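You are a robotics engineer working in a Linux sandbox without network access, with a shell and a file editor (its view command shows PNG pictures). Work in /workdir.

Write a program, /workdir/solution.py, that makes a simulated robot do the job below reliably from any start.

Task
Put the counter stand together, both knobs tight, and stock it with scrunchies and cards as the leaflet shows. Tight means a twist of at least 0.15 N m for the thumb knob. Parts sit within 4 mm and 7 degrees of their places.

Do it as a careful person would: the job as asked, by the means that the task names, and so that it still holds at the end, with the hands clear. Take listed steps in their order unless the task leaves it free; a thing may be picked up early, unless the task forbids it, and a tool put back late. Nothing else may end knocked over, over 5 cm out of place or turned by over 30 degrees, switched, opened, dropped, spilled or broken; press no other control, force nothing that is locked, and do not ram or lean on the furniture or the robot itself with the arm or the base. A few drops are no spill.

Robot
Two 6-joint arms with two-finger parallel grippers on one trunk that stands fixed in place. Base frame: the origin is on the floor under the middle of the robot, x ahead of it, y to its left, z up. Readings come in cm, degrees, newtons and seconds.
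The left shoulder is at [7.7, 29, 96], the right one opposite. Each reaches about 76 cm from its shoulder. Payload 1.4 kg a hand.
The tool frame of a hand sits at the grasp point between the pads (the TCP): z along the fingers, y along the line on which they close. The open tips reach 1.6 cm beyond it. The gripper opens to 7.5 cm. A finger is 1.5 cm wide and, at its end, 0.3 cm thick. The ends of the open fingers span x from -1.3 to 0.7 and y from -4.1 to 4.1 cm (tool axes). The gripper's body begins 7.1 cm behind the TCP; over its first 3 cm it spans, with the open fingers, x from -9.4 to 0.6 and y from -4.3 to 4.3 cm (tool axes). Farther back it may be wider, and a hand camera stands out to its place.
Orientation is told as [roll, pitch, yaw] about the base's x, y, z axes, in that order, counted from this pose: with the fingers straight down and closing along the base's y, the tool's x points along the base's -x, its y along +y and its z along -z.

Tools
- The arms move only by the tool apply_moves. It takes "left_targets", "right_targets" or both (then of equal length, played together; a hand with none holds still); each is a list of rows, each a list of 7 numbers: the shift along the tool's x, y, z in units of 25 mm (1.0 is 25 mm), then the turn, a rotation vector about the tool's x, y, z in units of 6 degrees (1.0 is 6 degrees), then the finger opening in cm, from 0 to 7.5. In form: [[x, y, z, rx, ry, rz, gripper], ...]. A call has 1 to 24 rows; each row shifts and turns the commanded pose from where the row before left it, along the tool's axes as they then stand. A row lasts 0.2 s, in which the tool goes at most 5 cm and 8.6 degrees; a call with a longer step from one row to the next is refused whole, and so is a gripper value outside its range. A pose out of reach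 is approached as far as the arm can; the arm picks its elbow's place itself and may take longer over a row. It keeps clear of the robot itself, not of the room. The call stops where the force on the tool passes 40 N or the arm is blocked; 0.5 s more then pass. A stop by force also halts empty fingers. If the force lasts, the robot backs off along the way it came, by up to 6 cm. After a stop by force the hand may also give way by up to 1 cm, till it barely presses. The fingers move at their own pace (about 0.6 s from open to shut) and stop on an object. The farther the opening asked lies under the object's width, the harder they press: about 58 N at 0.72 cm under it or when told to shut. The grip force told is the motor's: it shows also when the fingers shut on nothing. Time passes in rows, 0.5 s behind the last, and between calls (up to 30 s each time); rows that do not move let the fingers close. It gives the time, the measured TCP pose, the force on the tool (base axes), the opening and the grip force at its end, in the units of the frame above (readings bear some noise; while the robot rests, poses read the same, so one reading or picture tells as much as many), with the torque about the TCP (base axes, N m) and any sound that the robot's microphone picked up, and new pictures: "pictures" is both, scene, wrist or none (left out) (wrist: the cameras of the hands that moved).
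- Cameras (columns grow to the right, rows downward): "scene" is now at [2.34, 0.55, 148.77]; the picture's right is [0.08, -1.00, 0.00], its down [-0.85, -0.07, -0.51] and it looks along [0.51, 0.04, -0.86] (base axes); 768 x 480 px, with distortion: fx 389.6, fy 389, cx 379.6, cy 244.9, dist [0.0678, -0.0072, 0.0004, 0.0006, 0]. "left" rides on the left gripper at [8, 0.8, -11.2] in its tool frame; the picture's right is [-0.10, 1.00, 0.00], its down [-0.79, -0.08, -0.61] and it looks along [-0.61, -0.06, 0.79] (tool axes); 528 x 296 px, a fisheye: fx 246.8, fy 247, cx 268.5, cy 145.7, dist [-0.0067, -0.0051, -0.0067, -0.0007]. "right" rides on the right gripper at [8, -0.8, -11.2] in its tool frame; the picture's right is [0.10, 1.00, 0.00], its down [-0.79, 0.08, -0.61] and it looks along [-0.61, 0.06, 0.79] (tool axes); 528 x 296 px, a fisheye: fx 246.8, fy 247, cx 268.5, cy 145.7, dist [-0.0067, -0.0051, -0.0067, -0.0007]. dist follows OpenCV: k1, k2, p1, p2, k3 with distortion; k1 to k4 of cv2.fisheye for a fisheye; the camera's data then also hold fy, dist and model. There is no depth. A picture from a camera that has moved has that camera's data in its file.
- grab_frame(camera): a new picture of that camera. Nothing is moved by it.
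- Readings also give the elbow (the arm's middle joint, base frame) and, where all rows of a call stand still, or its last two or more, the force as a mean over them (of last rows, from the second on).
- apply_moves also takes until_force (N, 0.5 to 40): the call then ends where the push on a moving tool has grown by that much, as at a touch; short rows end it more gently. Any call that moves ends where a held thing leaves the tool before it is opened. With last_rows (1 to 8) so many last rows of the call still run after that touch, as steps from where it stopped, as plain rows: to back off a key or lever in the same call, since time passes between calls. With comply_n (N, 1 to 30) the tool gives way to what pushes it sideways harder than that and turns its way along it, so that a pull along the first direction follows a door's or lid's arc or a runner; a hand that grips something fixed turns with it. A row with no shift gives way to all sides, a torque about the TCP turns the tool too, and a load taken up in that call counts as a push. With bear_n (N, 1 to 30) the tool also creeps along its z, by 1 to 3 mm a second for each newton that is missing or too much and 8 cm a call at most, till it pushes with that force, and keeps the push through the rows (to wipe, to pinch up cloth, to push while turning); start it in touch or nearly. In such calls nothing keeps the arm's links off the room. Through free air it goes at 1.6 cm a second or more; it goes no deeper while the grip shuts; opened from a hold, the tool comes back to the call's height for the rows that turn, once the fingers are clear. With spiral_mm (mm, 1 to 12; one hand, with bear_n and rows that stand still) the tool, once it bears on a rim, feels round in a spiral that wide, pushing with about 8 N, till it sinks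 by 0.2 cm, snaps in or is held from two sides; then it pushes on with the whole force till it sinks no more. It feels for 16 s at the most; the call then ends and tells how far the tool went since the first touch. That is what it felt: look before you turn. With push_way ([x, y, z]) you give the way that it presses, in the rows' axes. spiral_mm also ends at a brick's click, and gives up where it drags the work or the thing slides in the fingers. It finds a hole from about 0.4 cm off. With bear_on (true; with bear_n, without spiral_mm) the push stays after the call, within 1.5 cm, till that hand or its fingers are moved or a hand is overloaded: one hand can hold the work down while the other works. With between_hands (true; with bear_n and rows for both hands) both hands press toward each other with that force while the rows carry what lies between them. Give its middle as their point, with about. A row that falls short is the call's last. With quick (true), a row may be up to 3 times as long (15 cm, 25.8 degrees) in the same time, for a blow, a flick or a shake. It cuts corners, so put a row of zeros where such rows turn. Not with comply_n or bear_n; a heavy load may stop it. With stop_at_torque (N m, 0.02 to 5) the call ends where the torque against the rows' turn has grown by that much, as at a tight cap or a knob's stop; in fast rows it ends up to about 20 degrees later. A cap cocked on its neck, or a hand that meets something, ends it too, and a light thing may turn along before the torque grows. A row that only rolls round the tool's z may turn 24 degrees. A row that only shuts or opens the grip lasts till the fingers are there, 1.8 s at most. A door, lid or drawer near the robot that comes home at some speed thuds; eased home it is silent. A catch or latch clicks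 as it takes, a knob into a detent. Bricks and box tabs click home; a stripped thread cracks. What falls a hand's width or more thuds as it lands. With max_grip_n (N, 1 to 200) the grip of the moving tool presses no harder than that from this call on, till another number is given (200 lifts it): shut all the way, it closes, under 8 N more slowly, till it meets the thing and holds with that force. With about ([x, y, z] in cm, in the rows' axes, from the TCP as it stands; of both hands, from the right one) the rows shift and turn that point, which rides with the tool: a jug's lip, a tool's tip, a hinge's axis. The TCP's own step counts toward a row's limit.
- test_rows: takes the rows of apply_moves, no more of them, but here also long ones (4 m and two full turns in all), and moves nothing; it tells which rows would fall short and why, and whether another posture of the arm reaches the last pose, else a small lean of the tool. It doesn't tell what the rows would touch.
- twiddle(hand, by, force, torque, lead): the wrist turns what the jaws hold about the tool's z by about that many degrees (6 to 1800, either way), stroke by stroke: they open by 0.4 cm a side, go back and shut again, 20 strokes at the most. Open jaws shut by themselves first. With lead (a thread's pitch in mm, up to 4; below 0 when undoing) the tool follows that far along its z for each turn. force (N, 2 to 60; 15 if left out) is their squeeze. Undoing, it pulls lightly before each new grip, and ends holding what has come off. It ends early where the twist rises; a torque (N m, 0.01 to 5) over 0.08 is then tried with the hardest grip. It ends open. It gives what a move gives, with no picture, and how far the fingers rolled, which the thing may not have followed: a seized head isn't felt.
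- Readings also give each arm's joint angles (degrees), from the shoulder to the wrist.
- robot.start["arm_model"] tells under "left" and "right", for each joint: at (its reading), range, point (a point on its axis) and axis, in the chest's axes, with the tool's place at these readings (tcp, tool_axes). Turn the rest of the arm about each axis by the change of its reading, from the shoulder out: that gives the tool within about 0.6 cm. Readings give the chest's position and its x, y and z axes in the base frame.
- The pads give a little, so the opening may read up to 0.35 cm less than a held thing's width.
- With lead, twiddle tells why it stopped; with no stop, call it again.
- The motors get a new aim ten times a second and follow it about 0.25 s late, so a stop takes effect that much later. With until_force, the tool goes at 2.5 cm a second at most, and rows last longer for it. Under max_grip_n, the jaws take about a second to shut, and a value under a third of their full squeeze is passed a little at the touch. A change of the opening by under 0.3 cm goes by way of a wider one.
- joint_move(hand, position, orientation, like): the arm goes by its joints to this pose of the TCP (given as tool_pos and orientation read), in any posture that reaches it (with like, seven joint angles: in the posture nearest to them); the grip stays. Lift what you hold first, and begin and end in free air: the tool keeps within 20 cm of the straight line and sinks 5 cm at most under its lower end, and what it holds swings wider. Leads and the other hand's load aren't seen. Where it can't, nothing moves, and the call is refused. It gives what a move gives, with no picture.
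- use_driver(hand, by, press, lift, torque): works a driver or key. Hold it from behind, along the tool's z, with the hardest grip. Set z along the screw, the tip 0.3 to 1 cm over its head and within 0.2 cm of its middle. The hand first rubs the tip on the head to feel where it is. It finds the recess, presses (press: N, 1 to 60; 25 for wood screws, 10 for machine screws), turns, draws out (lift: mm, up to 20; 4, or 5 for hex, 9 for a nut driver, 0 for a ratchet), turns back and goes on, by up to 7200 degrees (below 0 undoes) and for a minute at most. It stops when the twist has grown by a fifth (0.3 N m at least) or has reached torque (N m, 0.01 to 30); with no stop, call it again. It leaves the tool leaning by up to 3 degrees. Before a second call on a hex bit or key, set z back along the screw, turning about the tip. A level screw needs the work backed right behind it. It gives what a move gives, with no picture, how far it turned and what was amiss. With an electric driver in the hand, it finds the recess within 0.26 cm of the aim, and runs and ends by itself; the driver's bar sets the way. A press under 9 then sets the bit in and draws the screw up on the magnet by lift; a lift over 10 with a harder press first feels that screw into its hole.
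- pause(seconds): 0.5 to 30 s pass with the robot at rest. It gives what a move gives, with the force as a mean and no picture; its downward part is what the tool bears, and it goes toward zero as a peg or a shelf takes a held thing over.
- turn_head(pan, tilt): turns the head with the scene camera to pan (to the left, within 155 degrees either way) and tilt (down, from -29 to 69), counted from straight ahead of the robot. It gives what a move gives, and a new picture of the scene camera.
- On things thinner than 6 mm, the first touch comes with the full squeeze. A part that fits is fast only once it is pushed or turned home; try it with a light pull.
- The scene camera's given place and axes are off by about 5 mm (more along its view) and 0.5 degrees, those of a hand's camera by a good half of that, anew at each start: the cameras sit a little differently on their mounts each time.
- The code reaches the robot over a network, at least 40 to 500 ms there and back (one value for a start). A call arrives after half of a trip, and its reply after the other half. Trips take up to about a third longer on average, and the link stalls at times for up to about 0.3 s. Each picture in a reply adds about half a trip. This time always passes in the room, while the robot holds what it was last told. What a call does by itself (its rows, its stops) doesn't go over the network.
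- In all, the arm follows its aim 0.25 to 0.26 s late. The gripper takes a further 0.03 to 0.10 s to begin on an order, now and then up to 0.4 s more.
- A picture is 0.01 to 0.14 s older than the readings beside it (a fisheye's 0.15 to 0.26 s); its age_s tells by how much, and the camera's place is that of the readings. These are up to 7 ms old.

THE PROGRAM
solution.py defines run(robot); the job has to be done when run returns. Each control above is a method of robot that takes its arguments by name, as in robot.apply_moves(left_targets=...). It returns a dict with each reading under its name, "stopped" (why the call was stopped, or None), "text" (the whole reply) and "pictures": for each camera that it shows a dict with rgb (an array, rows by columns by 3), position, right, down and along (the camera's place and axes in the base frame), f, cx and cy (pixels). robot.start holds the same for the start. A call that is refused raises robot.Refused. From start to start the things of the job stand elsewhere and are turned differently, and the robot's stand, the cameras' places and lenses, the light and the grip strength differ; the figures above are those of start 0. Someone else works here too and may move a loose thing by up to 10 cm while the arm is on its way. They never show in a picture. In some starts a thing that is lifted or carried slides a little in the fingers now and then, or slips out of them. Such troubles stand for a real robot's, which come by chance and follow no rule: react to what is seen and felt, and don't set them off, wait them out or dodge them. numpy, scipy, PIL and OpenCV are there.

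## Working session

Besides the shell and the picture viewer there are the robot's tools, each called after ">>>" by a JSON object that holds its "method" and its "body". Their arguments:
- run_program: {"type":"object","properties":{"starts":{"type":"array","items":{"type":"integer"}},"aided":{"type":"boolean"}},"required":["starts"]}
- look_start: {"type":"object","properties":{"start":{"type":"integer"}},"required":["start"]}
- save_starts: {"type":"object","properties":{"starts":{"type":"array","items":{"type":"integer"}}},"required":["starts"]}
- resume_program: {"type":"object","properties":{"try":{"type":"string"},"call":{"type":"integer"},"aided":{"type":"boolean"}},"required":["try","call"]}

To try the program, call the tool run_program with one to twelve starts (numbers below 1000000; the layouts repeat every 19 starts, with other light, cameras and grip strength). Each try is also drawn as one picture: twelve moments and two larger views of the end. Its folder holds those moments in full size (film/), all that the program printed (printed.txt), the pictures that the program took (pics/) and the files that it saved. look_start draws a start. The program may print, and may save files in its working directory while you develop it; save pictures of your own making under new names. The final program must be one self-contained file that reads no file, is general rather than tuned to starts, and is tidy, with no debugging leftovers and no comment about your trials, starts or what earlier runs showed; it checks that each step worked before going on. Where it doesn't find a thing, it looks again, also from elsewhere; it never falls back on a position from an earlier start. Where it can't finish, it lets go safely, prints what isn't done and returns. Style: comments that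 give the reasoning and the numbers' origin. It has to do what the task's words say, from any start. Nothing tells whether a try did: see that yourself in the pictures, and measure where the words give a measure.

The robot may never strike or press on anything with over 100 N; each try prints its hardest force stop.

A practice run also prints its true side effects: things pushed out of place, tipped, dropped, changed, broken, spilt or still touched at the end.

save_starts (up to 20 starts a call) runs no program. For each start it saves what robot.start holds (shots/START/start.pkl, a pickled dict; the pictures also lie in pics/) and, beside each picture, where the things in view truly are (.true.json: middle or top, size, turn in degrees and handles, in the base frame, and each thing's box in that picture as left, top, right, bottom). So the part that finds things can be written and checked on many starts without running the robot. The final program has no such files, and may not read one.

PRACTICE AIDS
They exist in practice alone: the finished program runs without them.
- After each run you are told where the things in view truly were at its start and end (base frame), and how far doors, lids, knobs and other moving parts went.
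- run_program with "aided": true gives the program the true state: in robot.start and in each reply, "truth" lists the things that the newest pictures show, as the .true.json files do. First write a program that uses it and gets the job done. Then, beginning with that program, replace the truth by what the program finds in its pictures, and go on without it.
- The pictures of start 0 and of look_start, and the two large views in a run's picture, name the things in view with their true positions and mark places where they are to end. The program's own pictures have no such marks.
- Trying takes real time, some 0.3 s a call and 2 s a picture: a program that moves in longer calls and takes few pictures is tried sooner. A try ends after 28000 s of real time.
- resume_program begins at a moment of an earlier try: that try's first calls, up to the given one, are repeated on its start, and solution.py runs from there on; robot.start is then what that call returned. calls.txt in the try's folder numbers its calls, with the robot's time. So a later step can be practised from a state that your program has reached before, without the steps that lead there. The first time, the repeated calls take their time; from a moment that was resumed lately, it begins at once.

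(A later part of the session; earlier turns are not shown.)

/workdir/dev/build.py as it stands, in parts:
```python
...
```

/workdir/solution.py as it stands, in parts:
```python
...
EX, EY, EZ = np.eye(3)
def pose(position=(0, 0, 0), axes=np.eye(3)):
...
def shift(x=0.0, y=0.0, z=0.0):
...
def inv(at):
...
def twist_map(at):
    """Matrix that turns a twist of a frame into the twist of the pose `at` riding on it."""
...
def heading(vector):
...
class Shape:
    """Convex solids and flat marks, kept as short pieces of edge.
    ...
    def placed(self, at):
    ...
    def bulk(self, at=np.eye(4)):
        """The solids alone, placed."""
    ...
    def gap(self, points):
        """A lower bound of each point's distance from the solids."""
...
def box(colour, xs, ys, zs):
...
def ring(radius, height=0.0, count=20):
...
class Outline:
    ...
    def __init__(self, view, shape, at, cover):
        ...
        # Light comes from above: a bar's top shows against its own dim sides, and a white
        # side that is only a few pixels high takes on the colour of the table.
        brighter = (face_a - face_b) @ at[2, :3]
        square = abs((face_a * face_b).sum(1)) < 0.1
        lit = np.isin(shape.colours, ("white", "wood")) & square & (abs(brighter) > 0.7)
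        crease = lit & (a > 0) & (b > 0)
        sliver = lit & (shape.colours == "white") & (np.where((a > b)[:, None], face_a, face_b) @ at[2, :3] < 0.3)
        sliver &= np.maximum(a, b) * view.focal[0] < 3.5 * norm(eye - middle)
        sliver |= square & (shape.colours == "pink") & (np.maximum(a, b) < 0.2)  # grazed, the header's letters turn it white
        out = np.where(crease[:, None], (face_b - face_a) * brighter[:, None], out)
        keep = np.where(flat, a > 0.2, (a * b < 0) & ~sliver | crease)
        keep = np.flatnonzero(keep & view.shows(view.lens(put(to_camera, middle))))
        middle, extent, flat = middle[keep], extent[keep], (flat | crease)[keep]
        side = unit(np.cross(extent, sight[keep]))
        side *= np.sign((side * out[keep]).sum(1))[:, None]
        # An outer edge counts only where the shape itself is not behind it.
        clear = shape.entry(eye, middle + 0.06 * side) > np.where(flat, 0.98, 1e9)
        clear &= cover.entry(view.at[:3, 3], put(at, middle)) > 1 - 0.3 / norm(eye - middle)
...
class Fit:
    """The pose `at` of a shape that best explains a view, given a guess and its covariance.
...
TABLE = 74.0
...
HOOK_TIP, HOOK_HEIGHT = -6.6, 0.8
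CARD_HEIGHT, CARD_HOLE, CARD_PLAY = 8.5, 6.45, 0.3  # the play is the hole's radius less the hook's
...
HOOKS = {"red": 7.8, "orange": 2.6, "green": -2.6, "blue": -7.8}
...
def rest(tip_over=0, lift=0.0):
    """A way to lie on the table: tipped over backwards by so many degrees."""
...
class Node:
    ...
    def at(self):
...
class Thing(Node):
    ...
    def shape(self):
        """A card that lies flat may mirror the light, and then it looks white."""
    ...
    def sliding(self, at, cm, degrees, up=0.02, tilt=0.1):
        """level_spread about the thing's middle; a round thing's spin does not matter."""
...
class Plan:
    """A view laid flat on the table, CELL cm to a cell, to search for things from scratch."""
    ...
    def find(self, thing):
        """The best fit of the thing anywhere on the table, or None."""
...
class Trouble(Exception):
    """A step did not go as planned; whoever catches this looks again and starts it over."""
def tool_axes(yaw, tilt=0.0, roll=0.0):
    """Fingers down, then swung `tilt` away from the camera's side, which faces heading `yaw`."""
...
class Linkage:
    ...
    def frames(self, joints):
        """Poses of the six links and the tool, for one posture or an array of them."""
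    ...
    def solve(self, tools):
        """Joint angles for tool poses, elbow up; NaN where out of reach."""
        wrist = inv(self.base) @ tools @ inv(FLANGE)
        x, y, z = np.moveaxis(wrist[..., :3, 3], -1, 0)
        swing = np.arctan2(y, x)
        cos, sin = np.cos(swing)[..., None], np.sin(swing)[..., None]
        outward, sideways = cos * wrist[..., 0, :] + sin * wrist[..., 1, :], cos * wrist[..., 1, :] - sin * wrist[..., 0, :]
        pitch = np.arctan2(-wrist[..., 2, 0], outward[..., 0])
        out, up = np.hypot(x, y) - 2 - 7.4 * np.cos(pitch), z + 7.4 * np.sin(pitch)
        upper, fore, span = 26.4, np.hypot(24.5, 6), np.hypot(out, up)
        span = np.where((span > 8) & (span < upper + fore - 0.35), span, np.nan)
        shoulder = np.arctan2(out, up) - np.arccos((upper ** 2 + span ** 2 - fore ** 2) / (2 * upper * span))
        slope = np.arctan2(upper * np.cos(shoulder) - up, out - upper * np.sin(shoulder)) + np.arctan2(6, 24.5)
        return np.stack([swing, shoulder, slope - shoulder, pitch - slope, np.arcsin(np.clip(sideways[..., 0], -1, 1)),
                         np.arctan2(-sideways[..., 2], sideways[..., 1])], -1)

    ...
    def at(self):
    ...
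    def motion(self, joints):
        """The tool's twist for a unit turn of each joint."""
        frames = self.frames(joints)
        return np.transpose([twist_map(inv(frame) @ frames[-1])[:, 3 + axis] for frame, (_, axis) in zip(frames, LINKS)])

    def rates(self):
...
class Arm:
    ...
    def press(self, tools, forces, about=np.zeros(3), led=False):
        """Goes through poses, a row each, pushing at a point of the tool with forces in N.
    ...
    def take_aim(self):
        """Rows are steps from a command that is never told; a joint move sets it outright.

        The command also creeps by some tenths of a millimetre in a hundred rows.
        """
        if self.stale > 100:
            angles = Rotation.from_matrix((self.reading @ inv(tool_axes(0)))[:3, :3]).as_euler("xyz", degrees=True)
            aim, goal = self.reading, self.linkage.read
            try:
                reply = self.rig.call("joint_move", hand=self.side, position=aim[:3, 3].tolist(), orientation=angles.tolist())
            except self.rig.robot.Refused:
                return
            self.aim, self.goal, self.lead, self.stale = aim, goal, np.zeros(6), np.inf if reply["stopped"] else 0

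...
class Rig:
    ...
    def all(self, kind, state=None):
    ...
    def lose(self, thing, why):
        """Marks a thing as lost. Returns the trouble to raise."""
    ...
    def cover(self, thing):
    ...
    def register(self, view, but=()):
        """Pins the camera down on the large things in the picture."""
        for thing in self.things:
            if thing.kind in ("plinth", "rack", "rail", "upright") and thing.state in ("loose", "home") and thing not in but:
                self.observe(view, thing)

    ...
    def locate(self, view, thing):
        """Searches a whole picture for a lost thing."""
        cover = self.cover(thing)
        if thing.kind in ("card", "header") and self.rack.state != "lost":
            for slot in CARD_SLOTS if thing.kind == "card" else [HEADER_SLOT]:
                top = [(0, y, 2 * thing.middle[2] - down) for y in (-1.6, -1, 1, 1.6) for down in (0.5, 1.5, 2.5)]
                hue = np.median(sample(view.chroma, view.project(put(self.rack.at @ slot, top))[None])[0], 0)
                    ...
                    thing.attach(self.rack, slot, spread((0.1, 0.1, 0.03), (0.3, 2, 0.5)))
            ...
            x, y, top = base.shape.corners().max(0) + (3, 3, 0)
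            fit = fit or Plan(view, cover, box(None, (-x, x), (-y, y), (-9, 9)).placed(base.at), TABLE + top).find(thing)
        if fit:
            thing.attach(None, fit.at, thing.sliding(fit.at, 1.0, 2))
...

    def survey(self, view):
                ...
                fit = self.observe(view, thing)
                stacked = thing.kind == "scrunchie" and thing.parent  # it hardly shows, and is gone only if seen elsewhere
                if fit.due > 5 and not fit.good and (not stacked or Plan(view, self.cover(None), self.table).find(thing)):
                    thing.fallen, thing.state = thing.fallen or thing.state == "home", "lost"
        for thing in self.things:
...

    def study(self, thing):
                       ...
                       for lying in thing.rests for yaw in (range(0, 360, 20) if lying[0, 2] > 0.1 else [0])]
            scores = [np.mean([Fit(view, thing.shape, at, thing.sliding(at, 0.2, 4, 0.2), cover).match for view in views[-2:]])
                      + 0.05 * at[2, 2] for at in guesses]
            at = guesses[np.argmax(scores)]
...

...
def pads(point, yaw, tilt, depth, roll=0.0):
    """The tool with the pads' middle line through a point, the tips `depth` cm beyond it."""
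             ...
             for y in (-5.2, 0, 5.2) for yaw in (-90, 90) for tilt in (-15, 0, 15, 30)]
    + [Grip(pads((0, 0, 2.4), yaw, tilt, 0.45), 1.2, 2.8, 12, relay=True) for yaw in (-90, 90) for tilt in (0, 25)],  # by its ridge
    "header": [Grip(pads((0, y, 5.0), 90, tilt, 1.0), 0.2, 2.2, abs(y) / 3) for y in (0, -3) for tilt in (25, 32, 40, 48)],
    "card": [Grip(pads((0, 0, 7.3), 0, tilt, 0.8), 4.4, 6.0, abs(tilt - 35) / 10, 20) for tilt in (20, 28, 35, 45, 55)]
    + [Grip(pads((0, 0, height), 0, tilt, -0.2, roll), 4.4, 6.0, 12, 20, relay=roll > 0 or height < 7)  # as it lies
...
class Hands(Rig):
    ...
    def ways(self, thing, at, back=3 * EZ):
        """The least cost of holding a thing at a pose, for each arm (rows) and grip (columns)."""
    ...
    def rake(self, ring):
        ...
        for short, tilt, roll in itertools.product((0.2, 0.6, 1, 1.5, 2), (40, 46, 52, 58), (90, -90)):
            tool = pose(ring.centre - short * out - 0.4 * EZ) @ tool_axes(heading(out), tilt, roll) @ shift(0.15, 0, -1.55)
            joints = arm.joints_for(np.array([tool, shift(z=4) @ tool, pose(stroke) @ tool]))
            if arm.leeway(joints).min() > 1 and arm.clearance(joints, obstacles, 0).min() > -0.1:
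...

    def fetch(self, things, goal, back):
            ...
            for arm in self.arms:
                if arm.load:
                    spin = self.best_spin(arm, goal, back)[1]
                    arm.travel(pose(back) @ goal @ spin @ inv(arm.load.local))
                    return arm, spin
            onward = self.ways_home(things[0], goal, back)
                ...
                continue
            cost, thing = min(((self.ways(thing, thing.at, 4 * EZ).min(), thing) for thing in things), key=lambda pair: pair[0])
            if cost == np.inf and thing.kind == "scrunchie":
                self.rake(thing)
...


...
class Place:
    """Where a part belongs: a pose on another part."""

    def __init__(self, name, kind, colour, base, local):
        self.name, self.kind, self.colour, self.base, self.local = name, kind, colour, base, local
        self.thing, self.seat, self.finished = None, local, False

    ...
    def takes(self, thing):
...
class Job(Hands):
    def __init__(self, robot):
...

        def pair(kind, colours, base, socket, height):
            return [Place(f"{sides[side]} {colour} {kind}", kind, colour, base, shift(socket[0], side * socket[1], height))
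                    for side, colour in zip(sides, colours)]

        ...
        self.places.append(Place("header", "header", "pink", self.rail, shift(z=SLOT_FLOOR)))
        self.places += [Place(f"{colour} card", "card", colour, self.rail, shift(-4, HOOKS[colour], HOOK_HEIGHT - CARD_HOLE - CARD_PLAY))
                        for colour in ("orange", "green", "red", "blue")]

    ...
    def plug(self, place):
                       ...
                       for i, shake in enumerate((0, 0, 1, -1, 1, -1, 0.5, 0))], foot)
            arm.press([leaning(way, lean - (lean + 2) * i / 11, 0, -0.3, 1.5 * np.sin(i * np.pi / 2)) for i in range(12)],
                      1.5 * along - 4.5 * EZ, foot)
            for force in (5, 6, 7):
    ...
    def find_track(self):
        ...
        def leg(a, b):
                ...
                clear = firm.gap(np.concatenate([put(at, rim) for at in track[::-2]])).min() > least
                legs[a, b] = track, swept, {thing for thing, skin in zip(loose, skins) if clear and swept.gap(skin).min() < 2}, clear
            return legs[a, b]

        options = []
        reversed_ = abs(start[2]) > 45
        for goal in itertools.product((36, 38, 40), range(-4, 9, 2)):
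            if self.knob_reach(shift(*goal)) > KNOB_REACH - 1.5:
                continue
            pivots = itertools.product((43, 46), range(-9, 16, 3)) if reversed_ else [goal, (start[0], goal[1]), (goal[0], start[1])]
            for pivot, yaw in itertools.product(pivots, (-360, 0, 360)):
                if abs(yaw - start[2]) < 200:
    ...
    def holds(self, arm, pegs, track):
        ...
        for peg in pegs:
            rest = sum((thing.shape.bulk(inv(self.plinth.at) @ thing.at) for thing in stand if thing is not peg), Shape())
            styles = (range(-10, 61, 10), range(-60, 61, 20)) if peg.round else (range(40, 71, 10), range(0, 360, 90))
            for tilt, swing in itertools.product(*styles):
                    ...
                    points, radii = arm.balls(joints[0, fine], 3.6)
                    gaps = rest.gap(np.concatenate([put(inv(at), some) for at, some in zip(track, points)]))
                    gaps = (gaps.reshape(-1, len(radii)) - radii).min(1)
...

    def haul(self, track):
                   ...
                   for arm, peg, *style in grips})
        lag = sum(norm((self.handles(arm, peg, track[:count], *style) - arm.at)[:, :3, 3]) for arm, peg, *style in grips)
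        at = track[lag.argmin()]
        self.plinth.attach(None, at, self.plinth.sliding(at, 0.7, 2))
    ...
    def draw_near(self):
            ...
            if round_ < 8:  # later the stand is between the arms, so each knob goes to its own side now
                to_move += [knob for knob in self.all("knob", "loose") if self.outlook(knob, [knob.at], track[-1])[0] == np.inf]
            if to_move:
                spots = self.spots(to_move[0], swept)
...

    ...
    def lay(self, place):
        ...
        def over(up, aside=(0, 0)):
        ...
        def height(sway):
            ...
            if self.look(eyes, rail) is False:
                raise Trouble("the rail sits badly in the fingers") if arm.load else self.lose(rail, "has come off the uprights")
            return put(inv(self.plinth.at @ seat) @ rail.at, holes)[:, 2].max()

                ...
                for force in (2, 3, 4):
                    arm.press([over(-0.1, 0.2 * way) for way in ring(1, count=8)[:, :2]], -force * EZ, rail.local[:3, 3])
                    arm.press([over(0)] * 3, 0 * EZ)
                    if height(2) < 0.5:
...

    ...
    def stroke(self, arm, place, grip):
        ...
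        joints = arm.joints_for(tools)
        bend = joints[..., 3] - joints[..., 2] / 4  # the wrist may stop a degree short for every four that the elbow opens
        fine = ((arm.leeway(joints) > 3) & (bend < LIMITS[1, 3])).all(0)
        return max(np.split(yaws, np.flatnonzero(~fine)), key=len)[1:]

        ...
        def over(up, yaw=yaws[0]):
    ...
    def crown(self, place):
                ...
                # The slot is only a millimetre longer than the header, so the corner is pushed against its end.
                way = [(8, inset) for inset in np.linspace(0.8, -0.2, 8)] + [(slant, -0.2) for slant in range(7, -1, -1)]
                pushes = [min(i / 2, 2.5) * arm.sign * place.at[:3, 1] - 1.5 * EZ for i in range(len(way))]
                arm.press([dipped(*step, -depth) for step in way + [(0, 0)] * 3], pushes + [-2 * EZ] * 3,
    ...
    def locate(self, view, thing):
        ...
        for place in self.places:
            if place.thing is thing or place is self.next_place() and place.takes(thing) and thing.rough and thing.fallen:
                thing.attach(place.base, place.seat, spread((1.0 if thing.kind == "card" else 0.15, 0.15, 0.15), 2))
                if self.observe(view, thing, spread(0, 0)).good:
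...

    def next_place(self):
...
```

```bash
cd /workdir/dev && ./E <<'E'
sub('''        sliver |= square & (shape.colours == "pink") & (np.maximum(a, b) < 0.2)  # grazed, the header's letters turn it white
''','''        # Seen at a grazing angle, the header's letters turn it white.
        sliver |= square & (shape.colours == "pink") & (np.maximum(a, b) < 0.2)
''')
sub('''        outward, sideways = cos * wrist[..., 0, :] + sin * wrist[..., 1, :], cos * wrist[..., 1, :] - sin * wrist[..., 0, :]
''','''        outward = cos * wrist[..., 0, :] + sin * wrist[..., 1, :]
        sideways = cos * wrist[..., 1, :] - sin * wrist[..., 0, :]
''')
sub('''position=aim[:3, 3].tolist(), orientation=angles.tolist())''','''position=aim[:3, 3].tolist(),
                                      orientation=angles.tolist())''')
sub('''        return np.transpose([twist_map(inv(frame) @ frames[-1])[:, 3 + axis] for frame''','''        return np.transpose([twist_map(inv(frame) @ frames[-1])[:, 3 + axis]
                             for frame''')
sub('''            if thing.kind in ("plinth", "rack", "rail", "upright") and thing.state in ("loose", "home") and thing not in but:
''','''            large = thing.kind in ("plinth", "rack", "rail", "upright")
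            if large and thing.state in ("loose", "home") and thing not in but:
''')
sub('''            fit = fit or Plan(view, cover, box(None, (-x, x), (-y, y), (-9, 9)).placed(base.at), TABLE + top).find(thing)
''','''            over_it = box(None, (-x, x), (-y, y), (-9, 9)).placed(base.at)
            fit = fit or Plan(view, cover, over_it, TABLE + top).find(thing)
''')
sub('''                stacked = thing.kind == "scrunchie" and thing.parent  # it hardly shows, and is gone only if seen elsewhere
                if fit.due > 5 and not fit.good and (not stacked or Plan(view, self.cover(None), self.table).find(thing)):
''','''                gone = fit.due > 5 and not fit.good
                if gone and thing.kind == "scrunchie" and thing.parent:
                    # In a stack it hardly shows, so it is gone only if it is seen elsewhere.
                    gone = Plan(view, self.cover(None), self.table).find(thing)
                if gone:
''')
sub('''            scores = [np.mean([Fit(view, thing.shape, at, thing.sliding(at, 0.2, 4, 0.2), cover).match for view in views[-2:]])
                      + 0.05 * at[2, 2] for at in guesses]''','''            scores = [np.mean([Fit(view, thing.shape, at, thing.sliding(at, 0.2, 4, 0.2), cover).match
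                               for view in views[-2:]]) + 0.05 * at[2, 2] for at in guesses]''')
sub('''12, relay=True) for yaw in (-90, 90) for tilt in (0, 25)],  # by its ridge''','''12, relay=True)  # by its ridge
       for yaw in (-90, 90) for tilt in (0, 25)],''')
sub('''abs(y) / 3) for y in (0, -3)''','''abs(y) / 3)
               for y in (0, -3)''')
sub('''            tool = pose(ring.centre - short * out - 0.4 * EZ) @ tool_axes(heading(out), tilt, roll) @ shift(0.15, 0, -1.55)
''','''            tool = pads(ring.centre - short * out - 0.4 * EZ, heading(out), tilt, 0, roll)
''')
sub('''            cost, thing = min(((self.ways(thing, thing.at, 4 * EZ).min(), thing) for thing in things), key=lambda pair: pair[0])
            if cost == np.inf and''','''            costs = [self.ways(thing, thing.at, 4 * EZ).min() for thing in things]
            thing = things[np.argmin(costs)]
            if min(costs) == np.inf and''')
sub('''kind, colour, base, shift(socket[0], side * socket[1], height))
                    for side, colour in zip(sides, colours)]''','''kind, colour, base,
                          shift(socket[0], side * socket[1], height)) for side, colour in zip(sides, colours)]''')
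sub('''        self.places += [Place(f"{colour} card", "card", colour, self.rail, shift(-4, HOOKS[colour], HOOK_HEIGHT - CARD_HOLE - CARD_PLAY))
''','''        hem = HOOK_HEIGHT - CARD_HOLE - CARD_PLAY
        self.places += [Place(f"{colour} card", "card", colour, self.rail, shift(-4, HOOKS[colour], hem))
''')
sub('''-0.3, 1.5 * np.sin(i * np.pi / 2)) for i in range(12)],
                      1.5 * along''','''-0.3, 1.5 * np.sin(i * np.pi / 2))
                       for i in range(12)], 1.5 * along''')
sub('''                legs[a, b] = track, swept, {thing for thing, skin in zip(loose, skins) if clear and swept.gap(skin).min() < 2}, clear
''','''                hit = {thing for thing, skin in zip(loose, skins) if clear and swept.gap(skin).min() < 2}
                legs[a, b] = track, swept, hit, clear
''')
sub('''            pivots = itertools.product((43, 46), range(-9, 16, 3)) if reversed_ else [goal, (start[0], goal[1]), (goal[0], start[1])]
''','''            pivots = [goal, (start[0], goal[1]), (goal[0], start[1])]
            if abs(start[2]) > 45:  # it faces away, and needs room to be turned round
                pivots = itertools.product((43, 46), range(-9, 16, 3))
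''')
sub('''        reversed_ = abs(start[2]) > 45
''','')
sub('''            rest = sum((thing.shape.bulk(inv(self.plinth.at) @ thing.at) for thing in stand if thing is not peg), Shape())
''','''            others = sum((thing.shape.bulk(inv(self.plinth.at) @ thing.at)
                          for thing in stand if thing is not peg), Shape())
''')
sub('''gaps = rest.gap(''','''gaps = others.gap(''')
sub('''- arm.at)[:, :3, 3]) for arm, peg, *style in grips)''','''- arm.at)[:, :3, 3])
                  for arm, peg, *style in grips)''')
sub('''self.all("knob", "loose") if self.outlook''','''self.all("knob", "loose")
                            if self.outlook''')
sub('''                raise Trouble("the rail sits badly in the fingers") if arm.load else self.lose(rail, "has come off the uprights")
''','''                if arm.load:
                    raise Trouble("the rail sits badly in the fingers")
                raise self.lose(rail, "has come off the uprights")
''')
sub('''                    arm.press([over(-0.1, 0.2 * way) for way in ring(1, count=8)[:, :2]], -force * EZ, rail.local[:3, 3])
''','''                    arm.press([over(-0.1, way) for way in ring(0.2, count=8)[:, :2]], -force * EZ, rail.local[:3, 3])
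''')
sub('''        bend = joints[..., 3] - joints[..., 2] / 4  # the wrist may stop a degree short for every four that the elbow opens
''','''        # The wrist may stop short of its limit, by a degree for every four that the elbow opens.
        bend = joints[..., 3] - joints[..., 2] / 4
''')
sub('''                way = [(8, inset) for inset in np.linspace(0.8, -0.2, 8)] + [(slant''','''                way = [(8, inset) for inset in np.linspace(0.8, -0.2, 8)]
                way += [(slant''')
sub('''            if place.thing is thing or place is self.next_place() and place.takes(thing) and thing.rough and thing.fallen:
''','''            dropped_in = thing.kind == "scrunchie" and thing.fallen and place.takes(thing)
            if place.thing is thing or dropped_in and place is self.next_place():
''')
E
./build.py final; python3 lint.py; awk 'length>120' ../solution.py | wc -l; ./build.py dev
```

```text
2420 lines
unused []
long [] 2420
0
2548 lines
```

>>> {"method": "run_program", "body": {"starts": [77,88,89,83,90,91,92,93,94,95,96,97], "aided": true}}

```text
start 77: the program ran to its end; ended at 1841 s after 1059 calls; force stops 0; side effects: none; picture: runs/050_start77/film.png
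truly, at the start (base frame, cm): stand plinth middle [65.7, 3.4, 75.3], turned -88.0 degrees; stand upright middle [36.8, 13.7, 74.8], turned 108.0 degrees; scrunchie post middle [50.6, 20.1, 78.4], turned -70.0 degrees; stand upright middle [43.8, 18.0, 74.8], turned 90.0 degrees; scrunchie post middle [49.4, 10.3, 78.4], turned -94.0 degrees; hook rail middle [43.7, -4.3, 75.3], turned -2.0 degrees; header card middle [63.8, -36.0, 77.6], turned -118.0 degrees; hang card middle [54.2, -35.7, 78.8], turned -118.0 degrees; hang card middle [52.3, -25.2, 78.8], turned -118.0 degrees; hang card middle [48.4, -32.7, 78.8], turned -118.0 degrees; hang card middle [58.1, -28.3, 78.8], turned -118.0 degrees; stand scrunchie middle [50.3, 26.8, 74.7], turned -162.0 degrees; stand scrunchie middle [78.1, 31.4, 74.7], turned -84.0 degrees; stand scrunchie middle [56.9, 43.5, 74.7], turned -158.0 degrees; stand scrunchie middle [62.9, 57.4, 74.7], turned -128.0 degrees; stand scrunchie middle [36.9, 41.4, 74.7], turned -145.0 degrees
truly, at the end (base frame, cm): stand plinth middle [40.6, 2.6, 75.3], turned -90.0 degrees; stand upright middle [43.5, 14.1, 83.4], turned -3.0 degrees; scrunchie post middle [38.9, 20.3, 79.2], turned -68.0 degrees; stand upright middle [43.4, -8.9, 83.4], turned -3.0 degrees; scrunchie post middle [38.7, -14.9, 79.2], turned -130.0 degrees; hook rail middle [40.8, 2.7, 90.9], turned -90.0 degrees; header card middle [43.4, 2.7, 94.2], turned -90.0 degrees; hang card middle [39.2, 10.5, 87.9], turned -90.0 degrees; hang card middle [39.2, 5.4, 87.9], turned -90.0 degrees; hang card middle [39.4, 0.1, 87.9], turned -90.0 degrees; hang card middle [39.3, -5.1, 87.9], turned -90.0 degrees; stand scrunchie middle [39.0, 20.2, 77.3], turned 155.0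 degrees; stand scrunchie middle [39.1, 20.2, 78.7], turned -88.0 degrees; stand scrunchie middle [38.7, -14.8, 80.1], turned 158.0 degrees; stand scrunchie middle [39.0, -15.1, 77.3], turned 164.0 degrees; stand scrunchie middle [38.9, -15.2, 78.7], turned 178.0 degrees
Setback: the left arm does not reach.
Setback: the white rail slipped out.
The left pink knob is tight at 0.27 N m.
The right pink knob is tight at 0.27 N m.
The stand is built and stocked.

start 88: the program ran to its end; ended at 1793 s after 988 calls; force stops 0; side effects: none; picture: runs/050_start88/film.png
truly, at the start (base frame, cm): stand plinth middle [56.7, 12.6, 75.3], turned -92.0 degrees; stand upright middle [29.4, 26.4, 74.8], turned 79.0 degrees; scrunchie post middle [47.1, 28.8, 78.4], turned -72.0 degrees; stand upright middle [37.8, 28.9, 74.8], turned 78.0 degrees; scrunchie post middle [40.2, 17.1, 78.4], turned -83.0 degrees; hook rail middle [33.6, -0.4, 75.3], turned -113.0 degrees; header card middle [65.9, -24.8, 77.6], turned -60.0 degrees; hang card middle [60.5, -32.7, 78.8], turned -60.0 degrees; hang card middle [50.6, -28.8, 78.8], turned -60.0 degrees; hang card middle [54.8, -36.0, 78.8], turned -60.0 degrees; hang card middle [56.3, -25.5, 78.8], turned -60.0 degrees; stand scrunchie middle [60.4, 62.6, 74.7], turned 63.0 degrees; stand scrunchie middle [56.2, 39.2, 74.7], turned -3.0 degrees; stand scrunchie middle [67.3, 50.6, 74.7], turned 103.0 degrees; stand scrunchie middle [42.9, 58.4, 74.7], turned 6.0 degrees; stand scrunchie middle [55.9, 52.0, 74.7], turned -137.0 degrees
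truly, at the end (base frame, cm): stand plinth middle [41.4, 3.2, 75.3], turned -90.0 degrees; stand upright middle [44.3, 14.7, 83.4], turned -3.0 degrees; scrunchie post middle [39.5, -14.4, 79.2], turned -107.0 degrees; stand upright middle [44.1, -8.4, 83.4], turned -3.0 degrees; scrunchie post middle [39.7, 20.8, 79.2], turned -90.0 degrees; hook rail middle [41.5, 3.3, 90.9], turned -91.0 degrees; header card middle [44.2, 3.1, 94.2], turned -91.0 degrees; hang card middle [40.1, 11.1, 87.9], turned -91.0 degrees; hang card middle [40.0, 5.9, 87.9], turned -90.0 degrees; hang card middle [39.9, 0.7, 87.9], turned -90.0 degrees; hang card middle [39.9, -4.5, 87.9], turned -91.0 degrees; stand scrunchie middle [39.8, 20.7, 77.3], turned 16.0 degrees; stand scrunchie middle [39.9, 20.8, 78.7], turned -34.0 degrees; stand scrunchie middle [39.8, -14.4, 80.1], turned 52.0 degrees; stand scrunchie middle [39.5, -14.5, 77.3], turned -70.0 degrees; stand scrunchie middle [39.4, -14.2, 78.7], turned 160.0 degrees
The left pink knob is tight at 0.28 N m.
The right pink knob is tight at 0.30 N m.
Setback: the blue card does not hang square.
The stand is built and stocked.

start 89: the program ran to its end; ended at 1643 s after 991 calls; force stops 0; side effects: none; picture: runs/050_start89/film.png
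truly, at the start (base frame, cm): stand plinth middle [56.9, 2.8, 75.3], turned -92.0 degrees; stand upright middle [30.5, 21.2, 74.8], turned 100.0 degrees; scrunchie post middle [45.6, 24.4, 78.4], turned -59.0 degrees; stand upright middle [39.0, 22.3, 74.8], turned 95.0 degrees; scrunchie post middle [47.5, 15.3, 78.4], turned -110.0 degrees; hook rail middle [31.6, -4.8, 75.3], turned -71.0 degrees; header card middle [52.7, -30.1, 77.6], turned -95.0 degrees; hang card middle [43.7, -33.6, 78.8], turned -95.0 degrees; hang card middle [37.8, -24.7, 78.8], turned -95.0 degrees; hang card middle [37.1, -33.0, 78.8], turned -95.0 degrees; hang card middle [44.4, -25.2, 78.8], turned -95.0 degrees; stand scrunchie middle [50.4, 39.3, 74.7], turned -82.0 degrees; stand scrunchie middle [40.9, 40.1, 74.7], turned -173.0 degrees; stand scrunchie middle [67.8, 29.8, 74.7], turned 26.0 degrees; stand scrunchie middle [39.7, 52.0, 74.7], turned -35.0 degrees; stand scrunchie middle [51.1, 48.6, 74.7], turned -78.0 degrees
truly, at the end (base frame, cm): stand plinth middle [39.2, 3.6, 75.3], turned -90.0 degrees; stand upright middle [42.1, 15.1, 83.4], turned -3.0 degrees; scrunchie post middle [37.6, 21.2, 79.2], turned -82.0 degrees; stand upright middle [41.9, -7.9, 83.4], turned -3.0 degrees; scrunchie post middle [37.3, -13.9, 79.2], turned -132.0 degrees; hook rail middle [39.3, 3.7, 90.9], turned -91.0 degrees; header card middle [42.0, 3.6, 94.2], turned -91.0 degrees; hang card middle [38.1, 11.6, 87.9], turned -91.0 degrees; hang card middle [38.0, 6.4, 87.9], turned -91.0 degrees; hang card middle [37.7, 1.2, 87.9], turned -88.0 degrees; hang card middle [37.9, -4.0, 87.9], turned -90.0 degrees; stand scrunchie middle [37.4, 21.3, 77.3], turned -127.0 degrees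; stand scrunchie middle [37.5, 21.4, 78.7], turned 128.0 degrees; stand scrunchie middle [37.1, -13.8, 80.1], turned -1.0 degrees; stand scrunchie middle [37.4, -14.0, 77.3], turned -99.0 degrees; stand scrunchie middle [37.4, -14.0, 78.7], turned -139.0 degrees
Setback: the white upright is not where it was.
The left pink knob is tight at 0.34 N m.
The right pink knob is tight at 0.36 N m.
The stand is built and stocked.

start 83: the program ran to its end; ended at 1673 s after 1026 calls; force stops 0; side effects: none; picture: runs/050_start83/film.png
truly, at the start (base frame, cm): stand plinth middle [64.0, -0.6, 75.3], turned -83.0 degrees; stand upright middle [37.7, 11.5, 74.8], turned 95.0 degrees; scrunchie post middle [53.1, 4.8, 78.4], turned -126.0 degrees; stand upright middle [42.5, 13.7, 74.8], turned 93.0 degrees; scrunchie post middle [48.5, 10.4, 78.4], turned -111.0 degrees; hook rail middle [45.1, -10.1, 75.3], turned -91.0 degrees; header card middle [65.6, -33.4, 77.6], turned -91.0 degrees; hang card middle [56.9, -37.4, 78.8], turned -91.0 degrees; hang card middle [50.4, -28.9, 78.8], turned -91.0 degrees; hang card middle [50.3, -37.3, 78.8], turned -91.0 degrees; hang card middle [57.0, -29.0, 78.8], turned -91.0 degrees; stand scrunchie middle [45.7, 37.8, 74.7], turned -81.0 degrees; stand scrunchie middle [40.3, 28.7, 74.7], turned 80.0 degrees; stand scrunchie middle [67.6, 37.2, 74.7], turned 36.0 degrees; stand scrunchie middle [39.1, 46.9, 74.7], turned 151.0 degrees; stand scrunchie middle [54.0, 47.2, 74.7], turned 134.0 degrees
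truly, at the end (base frame, cm): stand plinth middle [39.9, 2.6, 75.3], turned -85.0 degrees; stand upright middle [41.6, 14.3, 83.4], turned 3.0 degrees; scrunchie post middle [39.8, -15.2, 79.2], turned -136.0 degrees; stand upright middle [43.8, -8.6, 83.4], turned 3.0 degrees; scrunchie post middle [36.5, 19.9, 79.2], turned -96.0 degrees; hook rail middle [40.1, 2.6, 90.9], turned -85.0 degrees; header card middle [42.7, 2.8, 94.2], turned -85.0 degrees; hang card middle [37.7, 10.2, 87.9], turned -85.0 degrees; hang card middle [38.4, 5.0, 87.9], turned -88.0 degrees; hang card middle [38.6, -0.1, 87.9], turned -84.0 degrees; hang card middle [39.4, -5.2, 87.9], turned -84.0 degrees; stand scrunchie middle [36.4, 20.0, 77.3], turned -137.0 degrees; stand scrunchie middle [36.6, 19.9, 78.7], turned 68.0 degrees; stand scrunchie middle [39.8, -15.1, 80.1], turned -4.0 degrees; stand scrunchie middle [39.8, -15.2, 77.3], turned 95.0 degrees; stand scrunchie middle [39.9, -15.0, 78.7], turned 93.0 degrees
The left pink knob is tight at 0.28 N m.
Setback: the right arm does not reach.
The right pink knob is tight at 0.34 N m.
The stand is built and stocked.

start 90: the program ran to its end; ended at 1849 s after 969 calls; force stops 0; side effects: none; picture: runs/050_start90/film.png
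truly, at the start (base frame, cm): stand plinth middle [58.1, 4.4, 75.3], turned -98.0 degrees; stand upright middle [30.5, 19.5, 74.8], turned 83.0 degrees; scrunchie post middle [42.4, 20.8, 78.4], turned -96.0 degrees; stand upright middle [38.2, 19.1, 74.8], turned 95.0 degrees; scrunchie post middle [45.0, 14.5, 78.4], turned -66.0 degrees; hook rail middle [36.1, -5.2, 75.3], turned 105.0 degrees; header card middle [62.3, -28.5, 77.6], turned -88.0 degrees; hang card middle [53.8, -33.0, 78.8], turned -88.0 degrees; hang card middle [46.9, -24.8, 78.8], turned -88.0 degrees; hang card middle [47.2, -33.2, 78.8], turned -88.0 degrees; hang card middle [53.5, -24.6, 78.8], turned -88.0 degrees; stand scrunchie middle [47.2, 33.7, 74.7], turned -174.0 degrees; stand scrunchie middle [52.1, 54.5, 74.7], turned -50.0 degrees; stand scrunchie middle [62.6, 49.0, 74.7], turned -114.0 degrees; stand scrunchie middle [35.7, 40.0, 74.7], turned 53.0 degrees; stand scrunchie middle [48.0, 42.9, 74.7], turned -13.0 degrees
truly, at the end (base frame, cm): stand plinth middle [38.6, 2.7, 75.3], turned -94.0 degrees; stand upright middle [42.2, 14.0, 83.4], turned -6.0 degrees; scrunchie post middle [38.0, 20.4, 79.2], turned -94.0 degrees; stand upright middle [40.7, -9.0, 83.4], turned -7.0 degrees; scrunchie post middle [35.6, -14.7, 79.2], turned -75.0 degrees; hook rail middle [38.7, 2.8, 90.9], turned -94.0 degrees; header card middle [41.2, 2.6, 94.2], turned -94.0 degrees; hang card middle [38.0, 10.7, 87.9], turned -94.0 degrees; hang card middle [37.7, 5.4, 87.9], turned -94.0 degrees; hang card middle [37.2, 0.3, 87.9], turned -91.0 degrees; hang card middle [36.9, -4.9, 87.9], turned -93.0 degrees; stand scrunchie middle [38.3, 20.1, 77.3], turned 145.0 degrees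; stand scrunchie middle [38.1, 20.2, 78.7], turned -99.0 degrees; stand scrunchie middle [35.8, -14.7, 80.1], turned -163.0 degrees; stand scrunchie middle [35.9, -14.8, 77.3], turned 3.0 degrees; stand scrunchie middle [35.9, -14.7, 78.7], turned -62.0 degrees
The left pink knob is tight at 0.32 N m.
The right pink knob is tight at 0.39 N m.
The stand is built and stocked.

start 91: the program ran to its end; ended at 1684 s after 1025 calls; force stops 0; side effects: none; picture: runs/050_start91/film.png
truly, at the start (base frame, cm): stand plinth middle [63.8, 13.0, 75.3], turned -88.0 degrees; stand upright middle [36.2, 21.4, 74.8], turned 98.0 degrees; scrunchie post middle [54.3, 25.7, 78.4], turned -59.0 degrees; stand upright middle [44.7, 23.3, 74.8], turned 89.0 degrees; scrunchie post middle [53.0, 9.4, 78.4], turned -87.0 degrees; hook rail middle [42.1, -2.5, 75.3], turned -88.0 degrees; header card middle [68.4, -31.7, 77.6], turned -114.0 degrees; hang card middle [58.8, -31.9, 78.8], turned -114.0 degrees; hang card middle [56.2, -21.5, 78.8], turned -114.0 degrees; hang card middle [52.7, -29.2, 78.8], turned -114.0 degrees; hang card middle [62.2, -24.3, 78.8], turned -114.0 degrees; stand scrunchie middle [55.3, 43.5, 74.7], turned -65.0 degrees; stand scrunchie middle [37.7, 35.6, 74.7], turned -25.0 degrees; stand scrunchie middle [67.9, 43.6, 74.7], turned 6.0 degrees; stand scrunchie middle [47.8, 52.9, 74.7], turned -53.0 degrees; stand scrunchie middle [74.6, 59.0, 74.7], turned 5.0 degrees
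truly, at the end (base frame, cm): stand plinth middle [40.1, 2.4, 75.3], turned -90.0 degrees; stand upright middle [42.8, 13.9, 83.4], turned -2.0 degrees; scrunchie post middle [38.2, 19.9, 79.2], turned -81.0 degrees; stand upright middle [42.9, -9.1, 83.4], turned -2.0 degrees; scrunchie post middle [38.3, -15.2, 79.2], turned -78.0 degrees; hook rail middle [40.2, 2.4, 90.9], turned -89.0 degrees; header card middle [43.0, 2.3, 94.2], turned -89.0 degrees; hang card middle [38.8, 10.2, 87.9], turned -90.0 degrees; hang card middle [38.5, 4.9, 87.9], turned -89.0 degrees; hang card middle [38.7, -0.2, 87.9], turned -89.0 degrees; hang card middle [38.8, -5.4, 87.9], turned -89.0 degrees; stand scrunchie middle [38.0, 20.0, 77.3], turned -109.0 degrees; stand scrunchie middle [38.2, 19.9, 78.7], turned -83.0 degrees; stand scrunchie middle [38.3, -15.1, 80.1], turned -37.0 degrees; stand scrunchie middle [38.2, -15.2, 77.3], turned -113.0 degrees; stand scrunchie middle [38.5, -15.1, 78.7], turned -46.0 degrees
The left pink knob is tight at 0.30 N m.
The right pink knob is tight at 0.28 N m.
The stand is built and stocked.

start 92: the program ran to its end; ended at 1735 s after 1013 calls; force stops 0; side effects: none; picture: runs/050_start92/film.png
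truly, at the start (base frame, cm): stand plinth middle [64.5, -5.6, 75.3], turned -92.0 degrees; stand upright middle [33.5, 4.1, 74.8], turned 97.0 degrees; scrunchie post middle [54.3, 7.3, 78.4], turned -97.0 degrees; stand upright middle [44.6, 9.4, 74.8], turned 97.0 degrees; scrunchie post middle [49.6, -3.2, 78.4], turned -61.0 degrees; hook rail middle [41.9, -19.6, 75.3], turned -87.0 degrees; header card middle [69.6, -43.2, 77.6], turned -105.0 degrees; hang card middle [60.2, -45.1, 78.8], turned -105.0 degrees; hang card middle [56.0, -35.3, 78.8], turned -105.0 degrees; hang card middle [53.8, -43.4, 78.8], turned -105.0 degrees; hang card middle [62.3, -37.0, 78.8], turned -105.0 degrees; stand scrunchie middle [58.6, 30.4, 74.7], turned 115.0 degrees; stand scrunchie middle [45.9, 28.5, 74.7], turned 168.0 degrees; stand scrunchie middle [73.4, 25.6, 74.7], turned -55.0 degrees; stand scrunchie middle [68.9, 41.0, 74.7], turned -155.0 degrees; stand scrunchie middle [44.0, 40.6, 74.7], turned 54.0 degrees
truly, at the end (base frame, cm): stand plinth middle [40.0, 1.2, 75.3], turned -93.0 degrees; stand upright middle [43.4, 12.5, 83.4], turned -5.0 degrees; scrunchie post middle [39.2, 18.8, 79.2], turned -93.0 degrees; stand upright middle [42.3, -10.4, 83.4], turned -5.0 degrees; scrunchie post middle [37.3, -16.3, 79.2], turned -81.0 degrees; hook rail middle [40.2, 1.2, 90.9], turned -93.0 degrees; header card middle [43.1, 1.0, 94.2], turned -93.0 degrees; hang card middle [39.1, 9.1, 87.9], turned -93.0 degrees; hang card middle [39.1, 3.9, 87.9], turned -93.0 degrees; hang card middle [38.5, -1.3, 87.9], turned -92.0 degrees; hang card middle [38.6, -6.5, 87.9], turned -93.0 degrees; stand scrunchie middle [39.1, 18.7, 77.3], turned 83.0 degrees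; stand scrunchie middle [39.1, 18.7, 78.7], turned 138.0 degrees; stand scrunchie middle [37.4, -16.1, 80.1], turned -75.0 degrees; stand scrunchie middle [37.1, -16.1, 77.3], turned 146.0 degrees; stand scrunchie middle [37.5, -16.2, 78.7], turned 7.0 degrees
The left pink knob is tight at 0.32 N m.
The right pink knob is tight at 0.28 N m.
The stand is built and stocked.

start 93: the program ran to its end; ended at 1678 s after 1021 calls; force stops 0; side effects: none; picture: runs/050_start93/film.png
truly, at the start (base frame, cm): stand plinth middle [59.2, 15.3, 75.3], turned -86.0 degrees; stand upright middle [31.0, 34.6, 74.8], turned 70.0 degrees; scrunchie post middle [47.7, 34.9, 78.4], turned -62.0 degrees; stand upright middle [39.5, 25.7, 74.8], turned 85.0 degrees; scrunchie post middle [45.1, 20.1, 78.4], turned -55.0 degrees; hook rail middle [35.7, 2.4, 75.3], turned -140.0 degrees; header card middle [64.2, -19.4, 77.6], turned -92.0 degrees; hang card middle [55.4, -23.4, 78.8], turned -92.0 degrees; hang card middle [49.1, -14.8, 78.8], turned -92.0 degrees; hang card middle [48.8, -23.2, 78.8], turned -92.0 degrees; hang card middle [55.7, -15.0, 78.8], turned -92.0 degrees; stand scrunchie middle [46.6, 61.8, 74.7], turned 77.0 degrees; stand scrunchie middle [34.0, 50.3, 74.7], turned 167.0 degrees; stand scrunchie middle [56.6, 42.5, 74.7], turned 101.0 degrees; stand scrunchie middle [55.7, 57.6, 74.7], turned -167.0 degrees; stand scrunchie middle [71.0, 45.8, 74.7], turned 91.0 degrees
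truly, at the end (base frame, cm): stand plinth middle [37.9, 3.0, 75.3], turned -90.0 degrees; stand upright middle [40.8, -8.6, 83.4], turned -3.0 degrees; scrunchie post middle [36.2, -14.6, 79.2], turned -90.0 degrees; stand upright middle [40.7, 14.5, 83.4], turned -2.0 degrees; scrunchie post middle [36.2, 20.6, 79.2], turned -64.0 degrees; hook rail middle [38.0, 2.9, 90.9], turned -90.0 degrees; header card middle [40.8, 3.0, 94.2], turned -90.0 degrees; hang card middle [36.4, 10.7, 87.9], turned -90.0 degrees; hang card middle [36.5, 5.6, 87.9], turned -90.0 degrees; hang card middle [36.4, 0.4, 87.9], turned -87.0 degrees; hang card middle [36.9, -4.8, 87.9], turned -89.0 degrees; stand scrunchie middle [35.9, 20.6, 77.3], turned 17.0 degrees; stand scrunchie middle [36.3, 20.4, 78.7], turned 92.0 degrees; stand scrunchie middle [36.3, -14.7, 80.1], turned 54.0 degrees; stand scrunchie middle [36.1, -14.5, 77.3], turned 134.0 degrees; stand scrunchie middle [36.2, -14.6, 78.7], turned 42.0 degrees
Setback: the white rail slipped out.
The left pink knob is tight at 0.26 N m.
The right pink knob is tight at 0.33 N m.
The stand is built and stocked.

start 94: the program ran to its end; ended at 1866 s after 1002 calls; force stops 0; side effects: none; picture: runs/050_start94/film.png
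truly, at the start (base frame, cm): stand plinth middle [59.7, -0.5, 75.3], turned -89.0 degrees; stand upright middle [29.0, 10.9, 74.8], turned 78.0 degrees; scrunchie post middle [48.2, 4.2, 78.4], turned -86.0 degrees; stand upright middle [37.4, 14.8, 74.8], turned 80.0 degrees; scrunchie post middle [48.3, 8.4, 78.4], turned -86.0 degrees; hook rail middle [38.3, -10.0, 75.3], turned -90.0 degrees; header card middle [56.6, -35.6, 77.6], turned -88.0 degrees; hang card middle [48.1, -40.2, 78.8], turned -88.0 degrees; hang card middle [41.2, -32.1, 78.8], turned -88.0 degrees; hang card middle [41.5, -40.5, 78.8], turned -88.0 degrees; hang card middle [47.8, -31.8, 78.8], turned -88.0 degrees; stand scrunchie middle [37.2, 42.2, 74.7], turned 72.0 degrees; stand scrunchie middle [75.7, 35.2, 74.7], turned 23.0 degrees; stand scrunchie middle [73.0, 25.0, 74.7], turned 152.0 degrees; stand scrunchie middle [33.7, 29.9, 74.7], turned 168.0 degrees; stand scrunchie middle [63.0, 36.5, 74.7], turned -173.0 degrees
truly, at the end (base frame, cm): stand plinth middle [40.8, 1.8, 75.3], turned -90.0 degrees; stand upright middle [43.6, 13.3, 83.4], turned -3.0 degrees; scrunchie post middle [38.9, -15.8, 79.2], turned -107.0 degrees; stand upright middle [43.5, -9.7, 83.4], turned -3.0 degrees; scrunchie post middle [39.1, 19.4, 79.2], turned -64.0 degrees; hook rail middle [41.0, 1.9, 90.9], turned -90.0 degrees; header card middle [43.8, 1.8, 94.2], turned -90.0 degrees; hang card middle [39.6, 9.8, 87.9], turned -90.0 degrees; hang card middle [39.5, 4.5, 87.9], turned -90.0 degrees; hang card middle [39.5, -0.7, 87.9], turned -90.0 degrees; hang card middle [39.6, -5.9, 87.9], turned -90.0 degrees; stand scrunchie middle [39.1, 19.5, 77.3], turned 26.0 degrees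; stand scrunchie middle [39.2, 19.4, 78.7], turned 2.0 degrees; stand scrunchie middle [39.2, -15.9, 80.1], turned 110.0 degrees; stand scrunchie middle [38.9, -15.7, 77.3], turned 138.0 degrees; stand scrunchie middle [38.8, -15.6, 78.7], turned 140.0 degrees
The left pink knob is tight at 0.35 N m.
The right pink knob is tight at 0.27 N m.
The stand is built and stocked.

start 95: the program ran to its end; ended at 1777 s after 1061 calls; force stops 0; side effects: none; picture: runs/050_start95/film.png
truly, at the start (base frame, cm): stand plinth middle [60.7, -7.7, 75.3], turned 87.0 degrees; stand upright middle [32.7, 9.7, 74.8], turned 90.0 degrees; scrunchie post middle [51.2, 9.9, 78.4], turned -93.0 degrees; stand upright middle [37.0, 8.2, 74.8], turned 96.0 degrees; scrunchie post middle [46.0, 3.3, 78.4], turned -109.0 degrees; hook rail middle [41.1, -15.8, 75.3], turned 90.0 degrees; header card middle [63.7, -38.5, 77.6], turned -90.0 degrees; hang card middle [55.0, -42.7, 78.8], turned -90.0 degrees; hang card middle [48.4, -34.3, 78.8], turned -90.0 degrees; hang card middle [48.4, -42.7, 78.8], turned -90.0 degrees; hang card middle [55.0, -34.3, 78.8], turned -90.0 degrees; stand scrunchie middle [46.4, 35.9, 74.7], turned -6.0 degrees; stand scrunchie middle [37.8, 26.1, 74.7], turned 178.0 degrees; stand scrunchie middle [69.0, 26.2, 74.7], turned 18.0 degrees; stand scrunchie middle [38.4, 41.1, 74.7], turned -4.0 degrees; stand scrunchie middle [55.5, 38.7, 74.7], turned 59.0 degrees
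truly, at the end (base frame, cm): stand plinth middle [39.0, -0.7, 75.3], turned -84.0 degrees; stand upright middle [40.5, 11.1, 83.4], turned -176.0 degrees; scrunchie post middle [39.1, -18.4, 79.2], turned 147.0 degrees; stand upright middle [43.0, -11.8, 83.4], turned -177.0 degrees; scrunchie post middle [35.3, 16.7, 79.2], turned 45.0 degrees; hook rail middle [39.1, -0.6, 90.9], turned -84.0 degrees; header card middle [41.8, -0.3, 94.2], turned -84.0 degrees; hang card middle [37.0, 7.1, 87.9], turned -84.0 degrees; hang card middle [37.5, 1.9, 87.9], turned -84.0 degrees; hang card middle [38.0, -3.3, 87.9], turned -84.0 degrees; hang card middle [38.5, -8.4, 87.9], turned -84.0 degrees; stand scrunchie middle [35.3, 16.5, 77.3], turned -47.0 degrees; stand scrunchie middle [35.3, 16.5, 78.7], turned 164.0 degrees; stand scrunchie middle [39.4, -18.6, 80.1], turned -10.0 degrees; stand scrunchie middle [39.2, -18.4, 77.3], turned -60.0 degrees; stand scrunchie middle [39.1, -18.4, 78.7], turned 18.0 degrees
The left pink knob is tight at 0.29 N m.
The right pink knob is tight at 0.27 N m.
The stand is built and stocked.

start 96: the program ran to its end; ended at 1617 s after 1003 calls; force stops 0; side effects: none; picture: runs/050_start96/film.png
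truly, at the start (base frame, cm): stand plinth middle [65.7, 3.4, 75.3], turned -88.0 degrees; stand upright middle [36.8, 13.7, 74.8], turned 108.0 degrees; scrunchie post middle [50.6, 20.1, 78.4], turned -70.0 degrees; stand upright middle [43.8, 18.0, 74.8], turned 90.0 degrees; scrunchie post middle [49.4, 10.3, 78.4], turned -94.0 degrees; hook rail middle [43.7, -4.3, 75.3], turned -2.0 degrees; header card middle [63.8, -36.0, 77.6], turned -118.0 degrees; hang card middle [54.2, -35.7, 78.8], turned -118.0 degrees; hang card middle [52.3, -25.2, 78.8], turned -118.0 degrees; hang card middle [48.4, -32.7, 78.8], turned -118.0 degrees; hang card middle [58.1, -28.3, 78.8], turned -118.0 degrees; stand scrunchie middle [50.3, 26.8, 74.7], turned -162.0 degrees; stand scrunchie middle [78.1, 31.4, 74.7], turned -84.0 degrees; stand scrunchie middle [56.9, 43.5, 74.7], turned -158.0 degrees; stand scrunchie middle [62.9, 57.4, 74.7], turned -128.0 degrees; stand scrunchie middle [36.9, 41.4, 74.7], turned -145.0 degrees
truly, at the end (base frame, cm): stand plinth middle [40.8, 2.5, 75.3], turned -90.0 degrees; stand upright middle [43.6, 14.0, 83.4], turned -3.0 degrees; scrunchie post middle [39.1, 20.1, 79.2], turned -69.0 degrees; stand upright middle [43.5, -9.0, 83.4], turned -3.0 degrees; scrunchie post middle [38.9, -15.1, 79.2], turned -105.0 degrees; hook rail middle [40.9, 2.6, 90.9], turned -90.0 degrees; header card middle [43.4, 2.6, 94.2], turned -90.0 degrees; hang card middle [39.7, 10.4, 87.9], turned -90.0 degrees; hang card middle [39.6, 5.2, 87.9], turned -91.0 degrees; hang card middle [39.6, 0.0, 87.9], turned -91.0 degrees; hang card middle [39.6, -5.2, 87.9], turned -91.0 degrees; stand scrunchie middle [39.1, 20.0, 77.3], turned 155.0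 degrees; stand scrunchie middle [39.5, 20.0, 78.7], turned -90.0 degrees; stand scrunchie middle [38.7, -15.0, 80.1], turned 158.0 degrees; stand scrunchie middle [38.9, -15.2, 77.3], turned 153.0 degrees; stand scrunchie middle [38.9, -15.1, 78.7], turned -173.0 degrees
The left pink knob is tight at 0.27 N m.
The right pink knob is tight at 0.30 N m.
The stand is built and stocked.

start 97: the program ran to its end; ended at 1726 s after 1004 calls; force stops 0; side effects: none; picture: runs/050_start97/film.png
truly, at the start (base frame, cm): stand plinth middle [58.5, 2.9, 75.3], turned -91.0 degrees; stand upright middle [34.8, 21.4, 74.8], turned 108.0 degrees; scrunchie post middle [48.4, 18.5, 78.4], turned -80.0 degrees; stand upright middle [42.7, 19.6, 74.8], turned 81.0 degrees; scrunchie post middle [49.3, 8.5, 78.4], turned -81.0 degrees; hook rail middle [43.8, -7.4, 75.3], turned -89.0 degrees; header card middle [56.9, -30.7, 77.6], turned -89.0 degrees; hang card middle [48.4, -35.1, 78.8], turned -89.0 degrees; hang card middle [41.6, -26.9, 78.8], turned -89.0 degrees; hang card middle [41.8, -35.3, 78.8], turned -89.0 degrees; hang card middle [48.2, -26.7, 78.8], turned -89.0 degrees; stand scrunchie middle [56.2, 52.5, 74.7], turned -40.0 degrees; stand scrunchie middle [38.3, 36.2, 74.7], turned -157.0 degrees; stand scrunchie middle [71.6, 34.3, 74.7], turned -112.0 degrees; stand scrunchie middle [46.5, 48.5, 74.7], turned -1.0 degrees; stand scrunchie middle [73.7, 47.8, 74.7], turned -117.0 degrees
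truly, at the end (base frame, cm): stand plinth middle [42.0, 1.8, 75.3], turned -90.0 degrees; stand upright middle [44.8, 13.3, 83.4], turned -2.0 degrees; scrunchie post middle [40.2, 19.4, 79.2], turned -90.0 degrees; stand upright middle [44.8, -9.7, 83.4], turned -3.0 degrees; scrunchie post middle [40.2, -15.9, 79.2], turned -103.0 degrees; hook rail middle [42.1, 1.9, 90.9], turned -90.0 degrees; header card middle [44.6, 1.9, 94.2], turned -90.0 degrees; hang card middle [40.6, 9.7, 87.9], turned -91.0 degrees; hang card middle [40.9, 4.5, 87.9], turned -90.0 degrees; hang card middle [40.5, -0.7, 87.9], turned -91.0 degrees; hang card middle [40.7, -5.8, 87.9], turned -90.0 degrees; stand scrunchie middle [40.3, 19.3, 77.3], turned -86.0 degrees; stand scrunchie middle [40.2, 19.4, 78.7], turned 158.0 degrees; stand scrunchie middle [40.4, -15.9, 80.1], turned -140.0 degrees; stand scrunchie middle [40.4, -15.8, 77.3], turned -62.0 degrees; stand scrunchie middle [40.5, -16.1, 78.7], turned -160.0 degrees
The left pink knob is tight at 0.30 N m.
The right pink knob is tight at 0.30 N m.
The stand is built and stocked.
```

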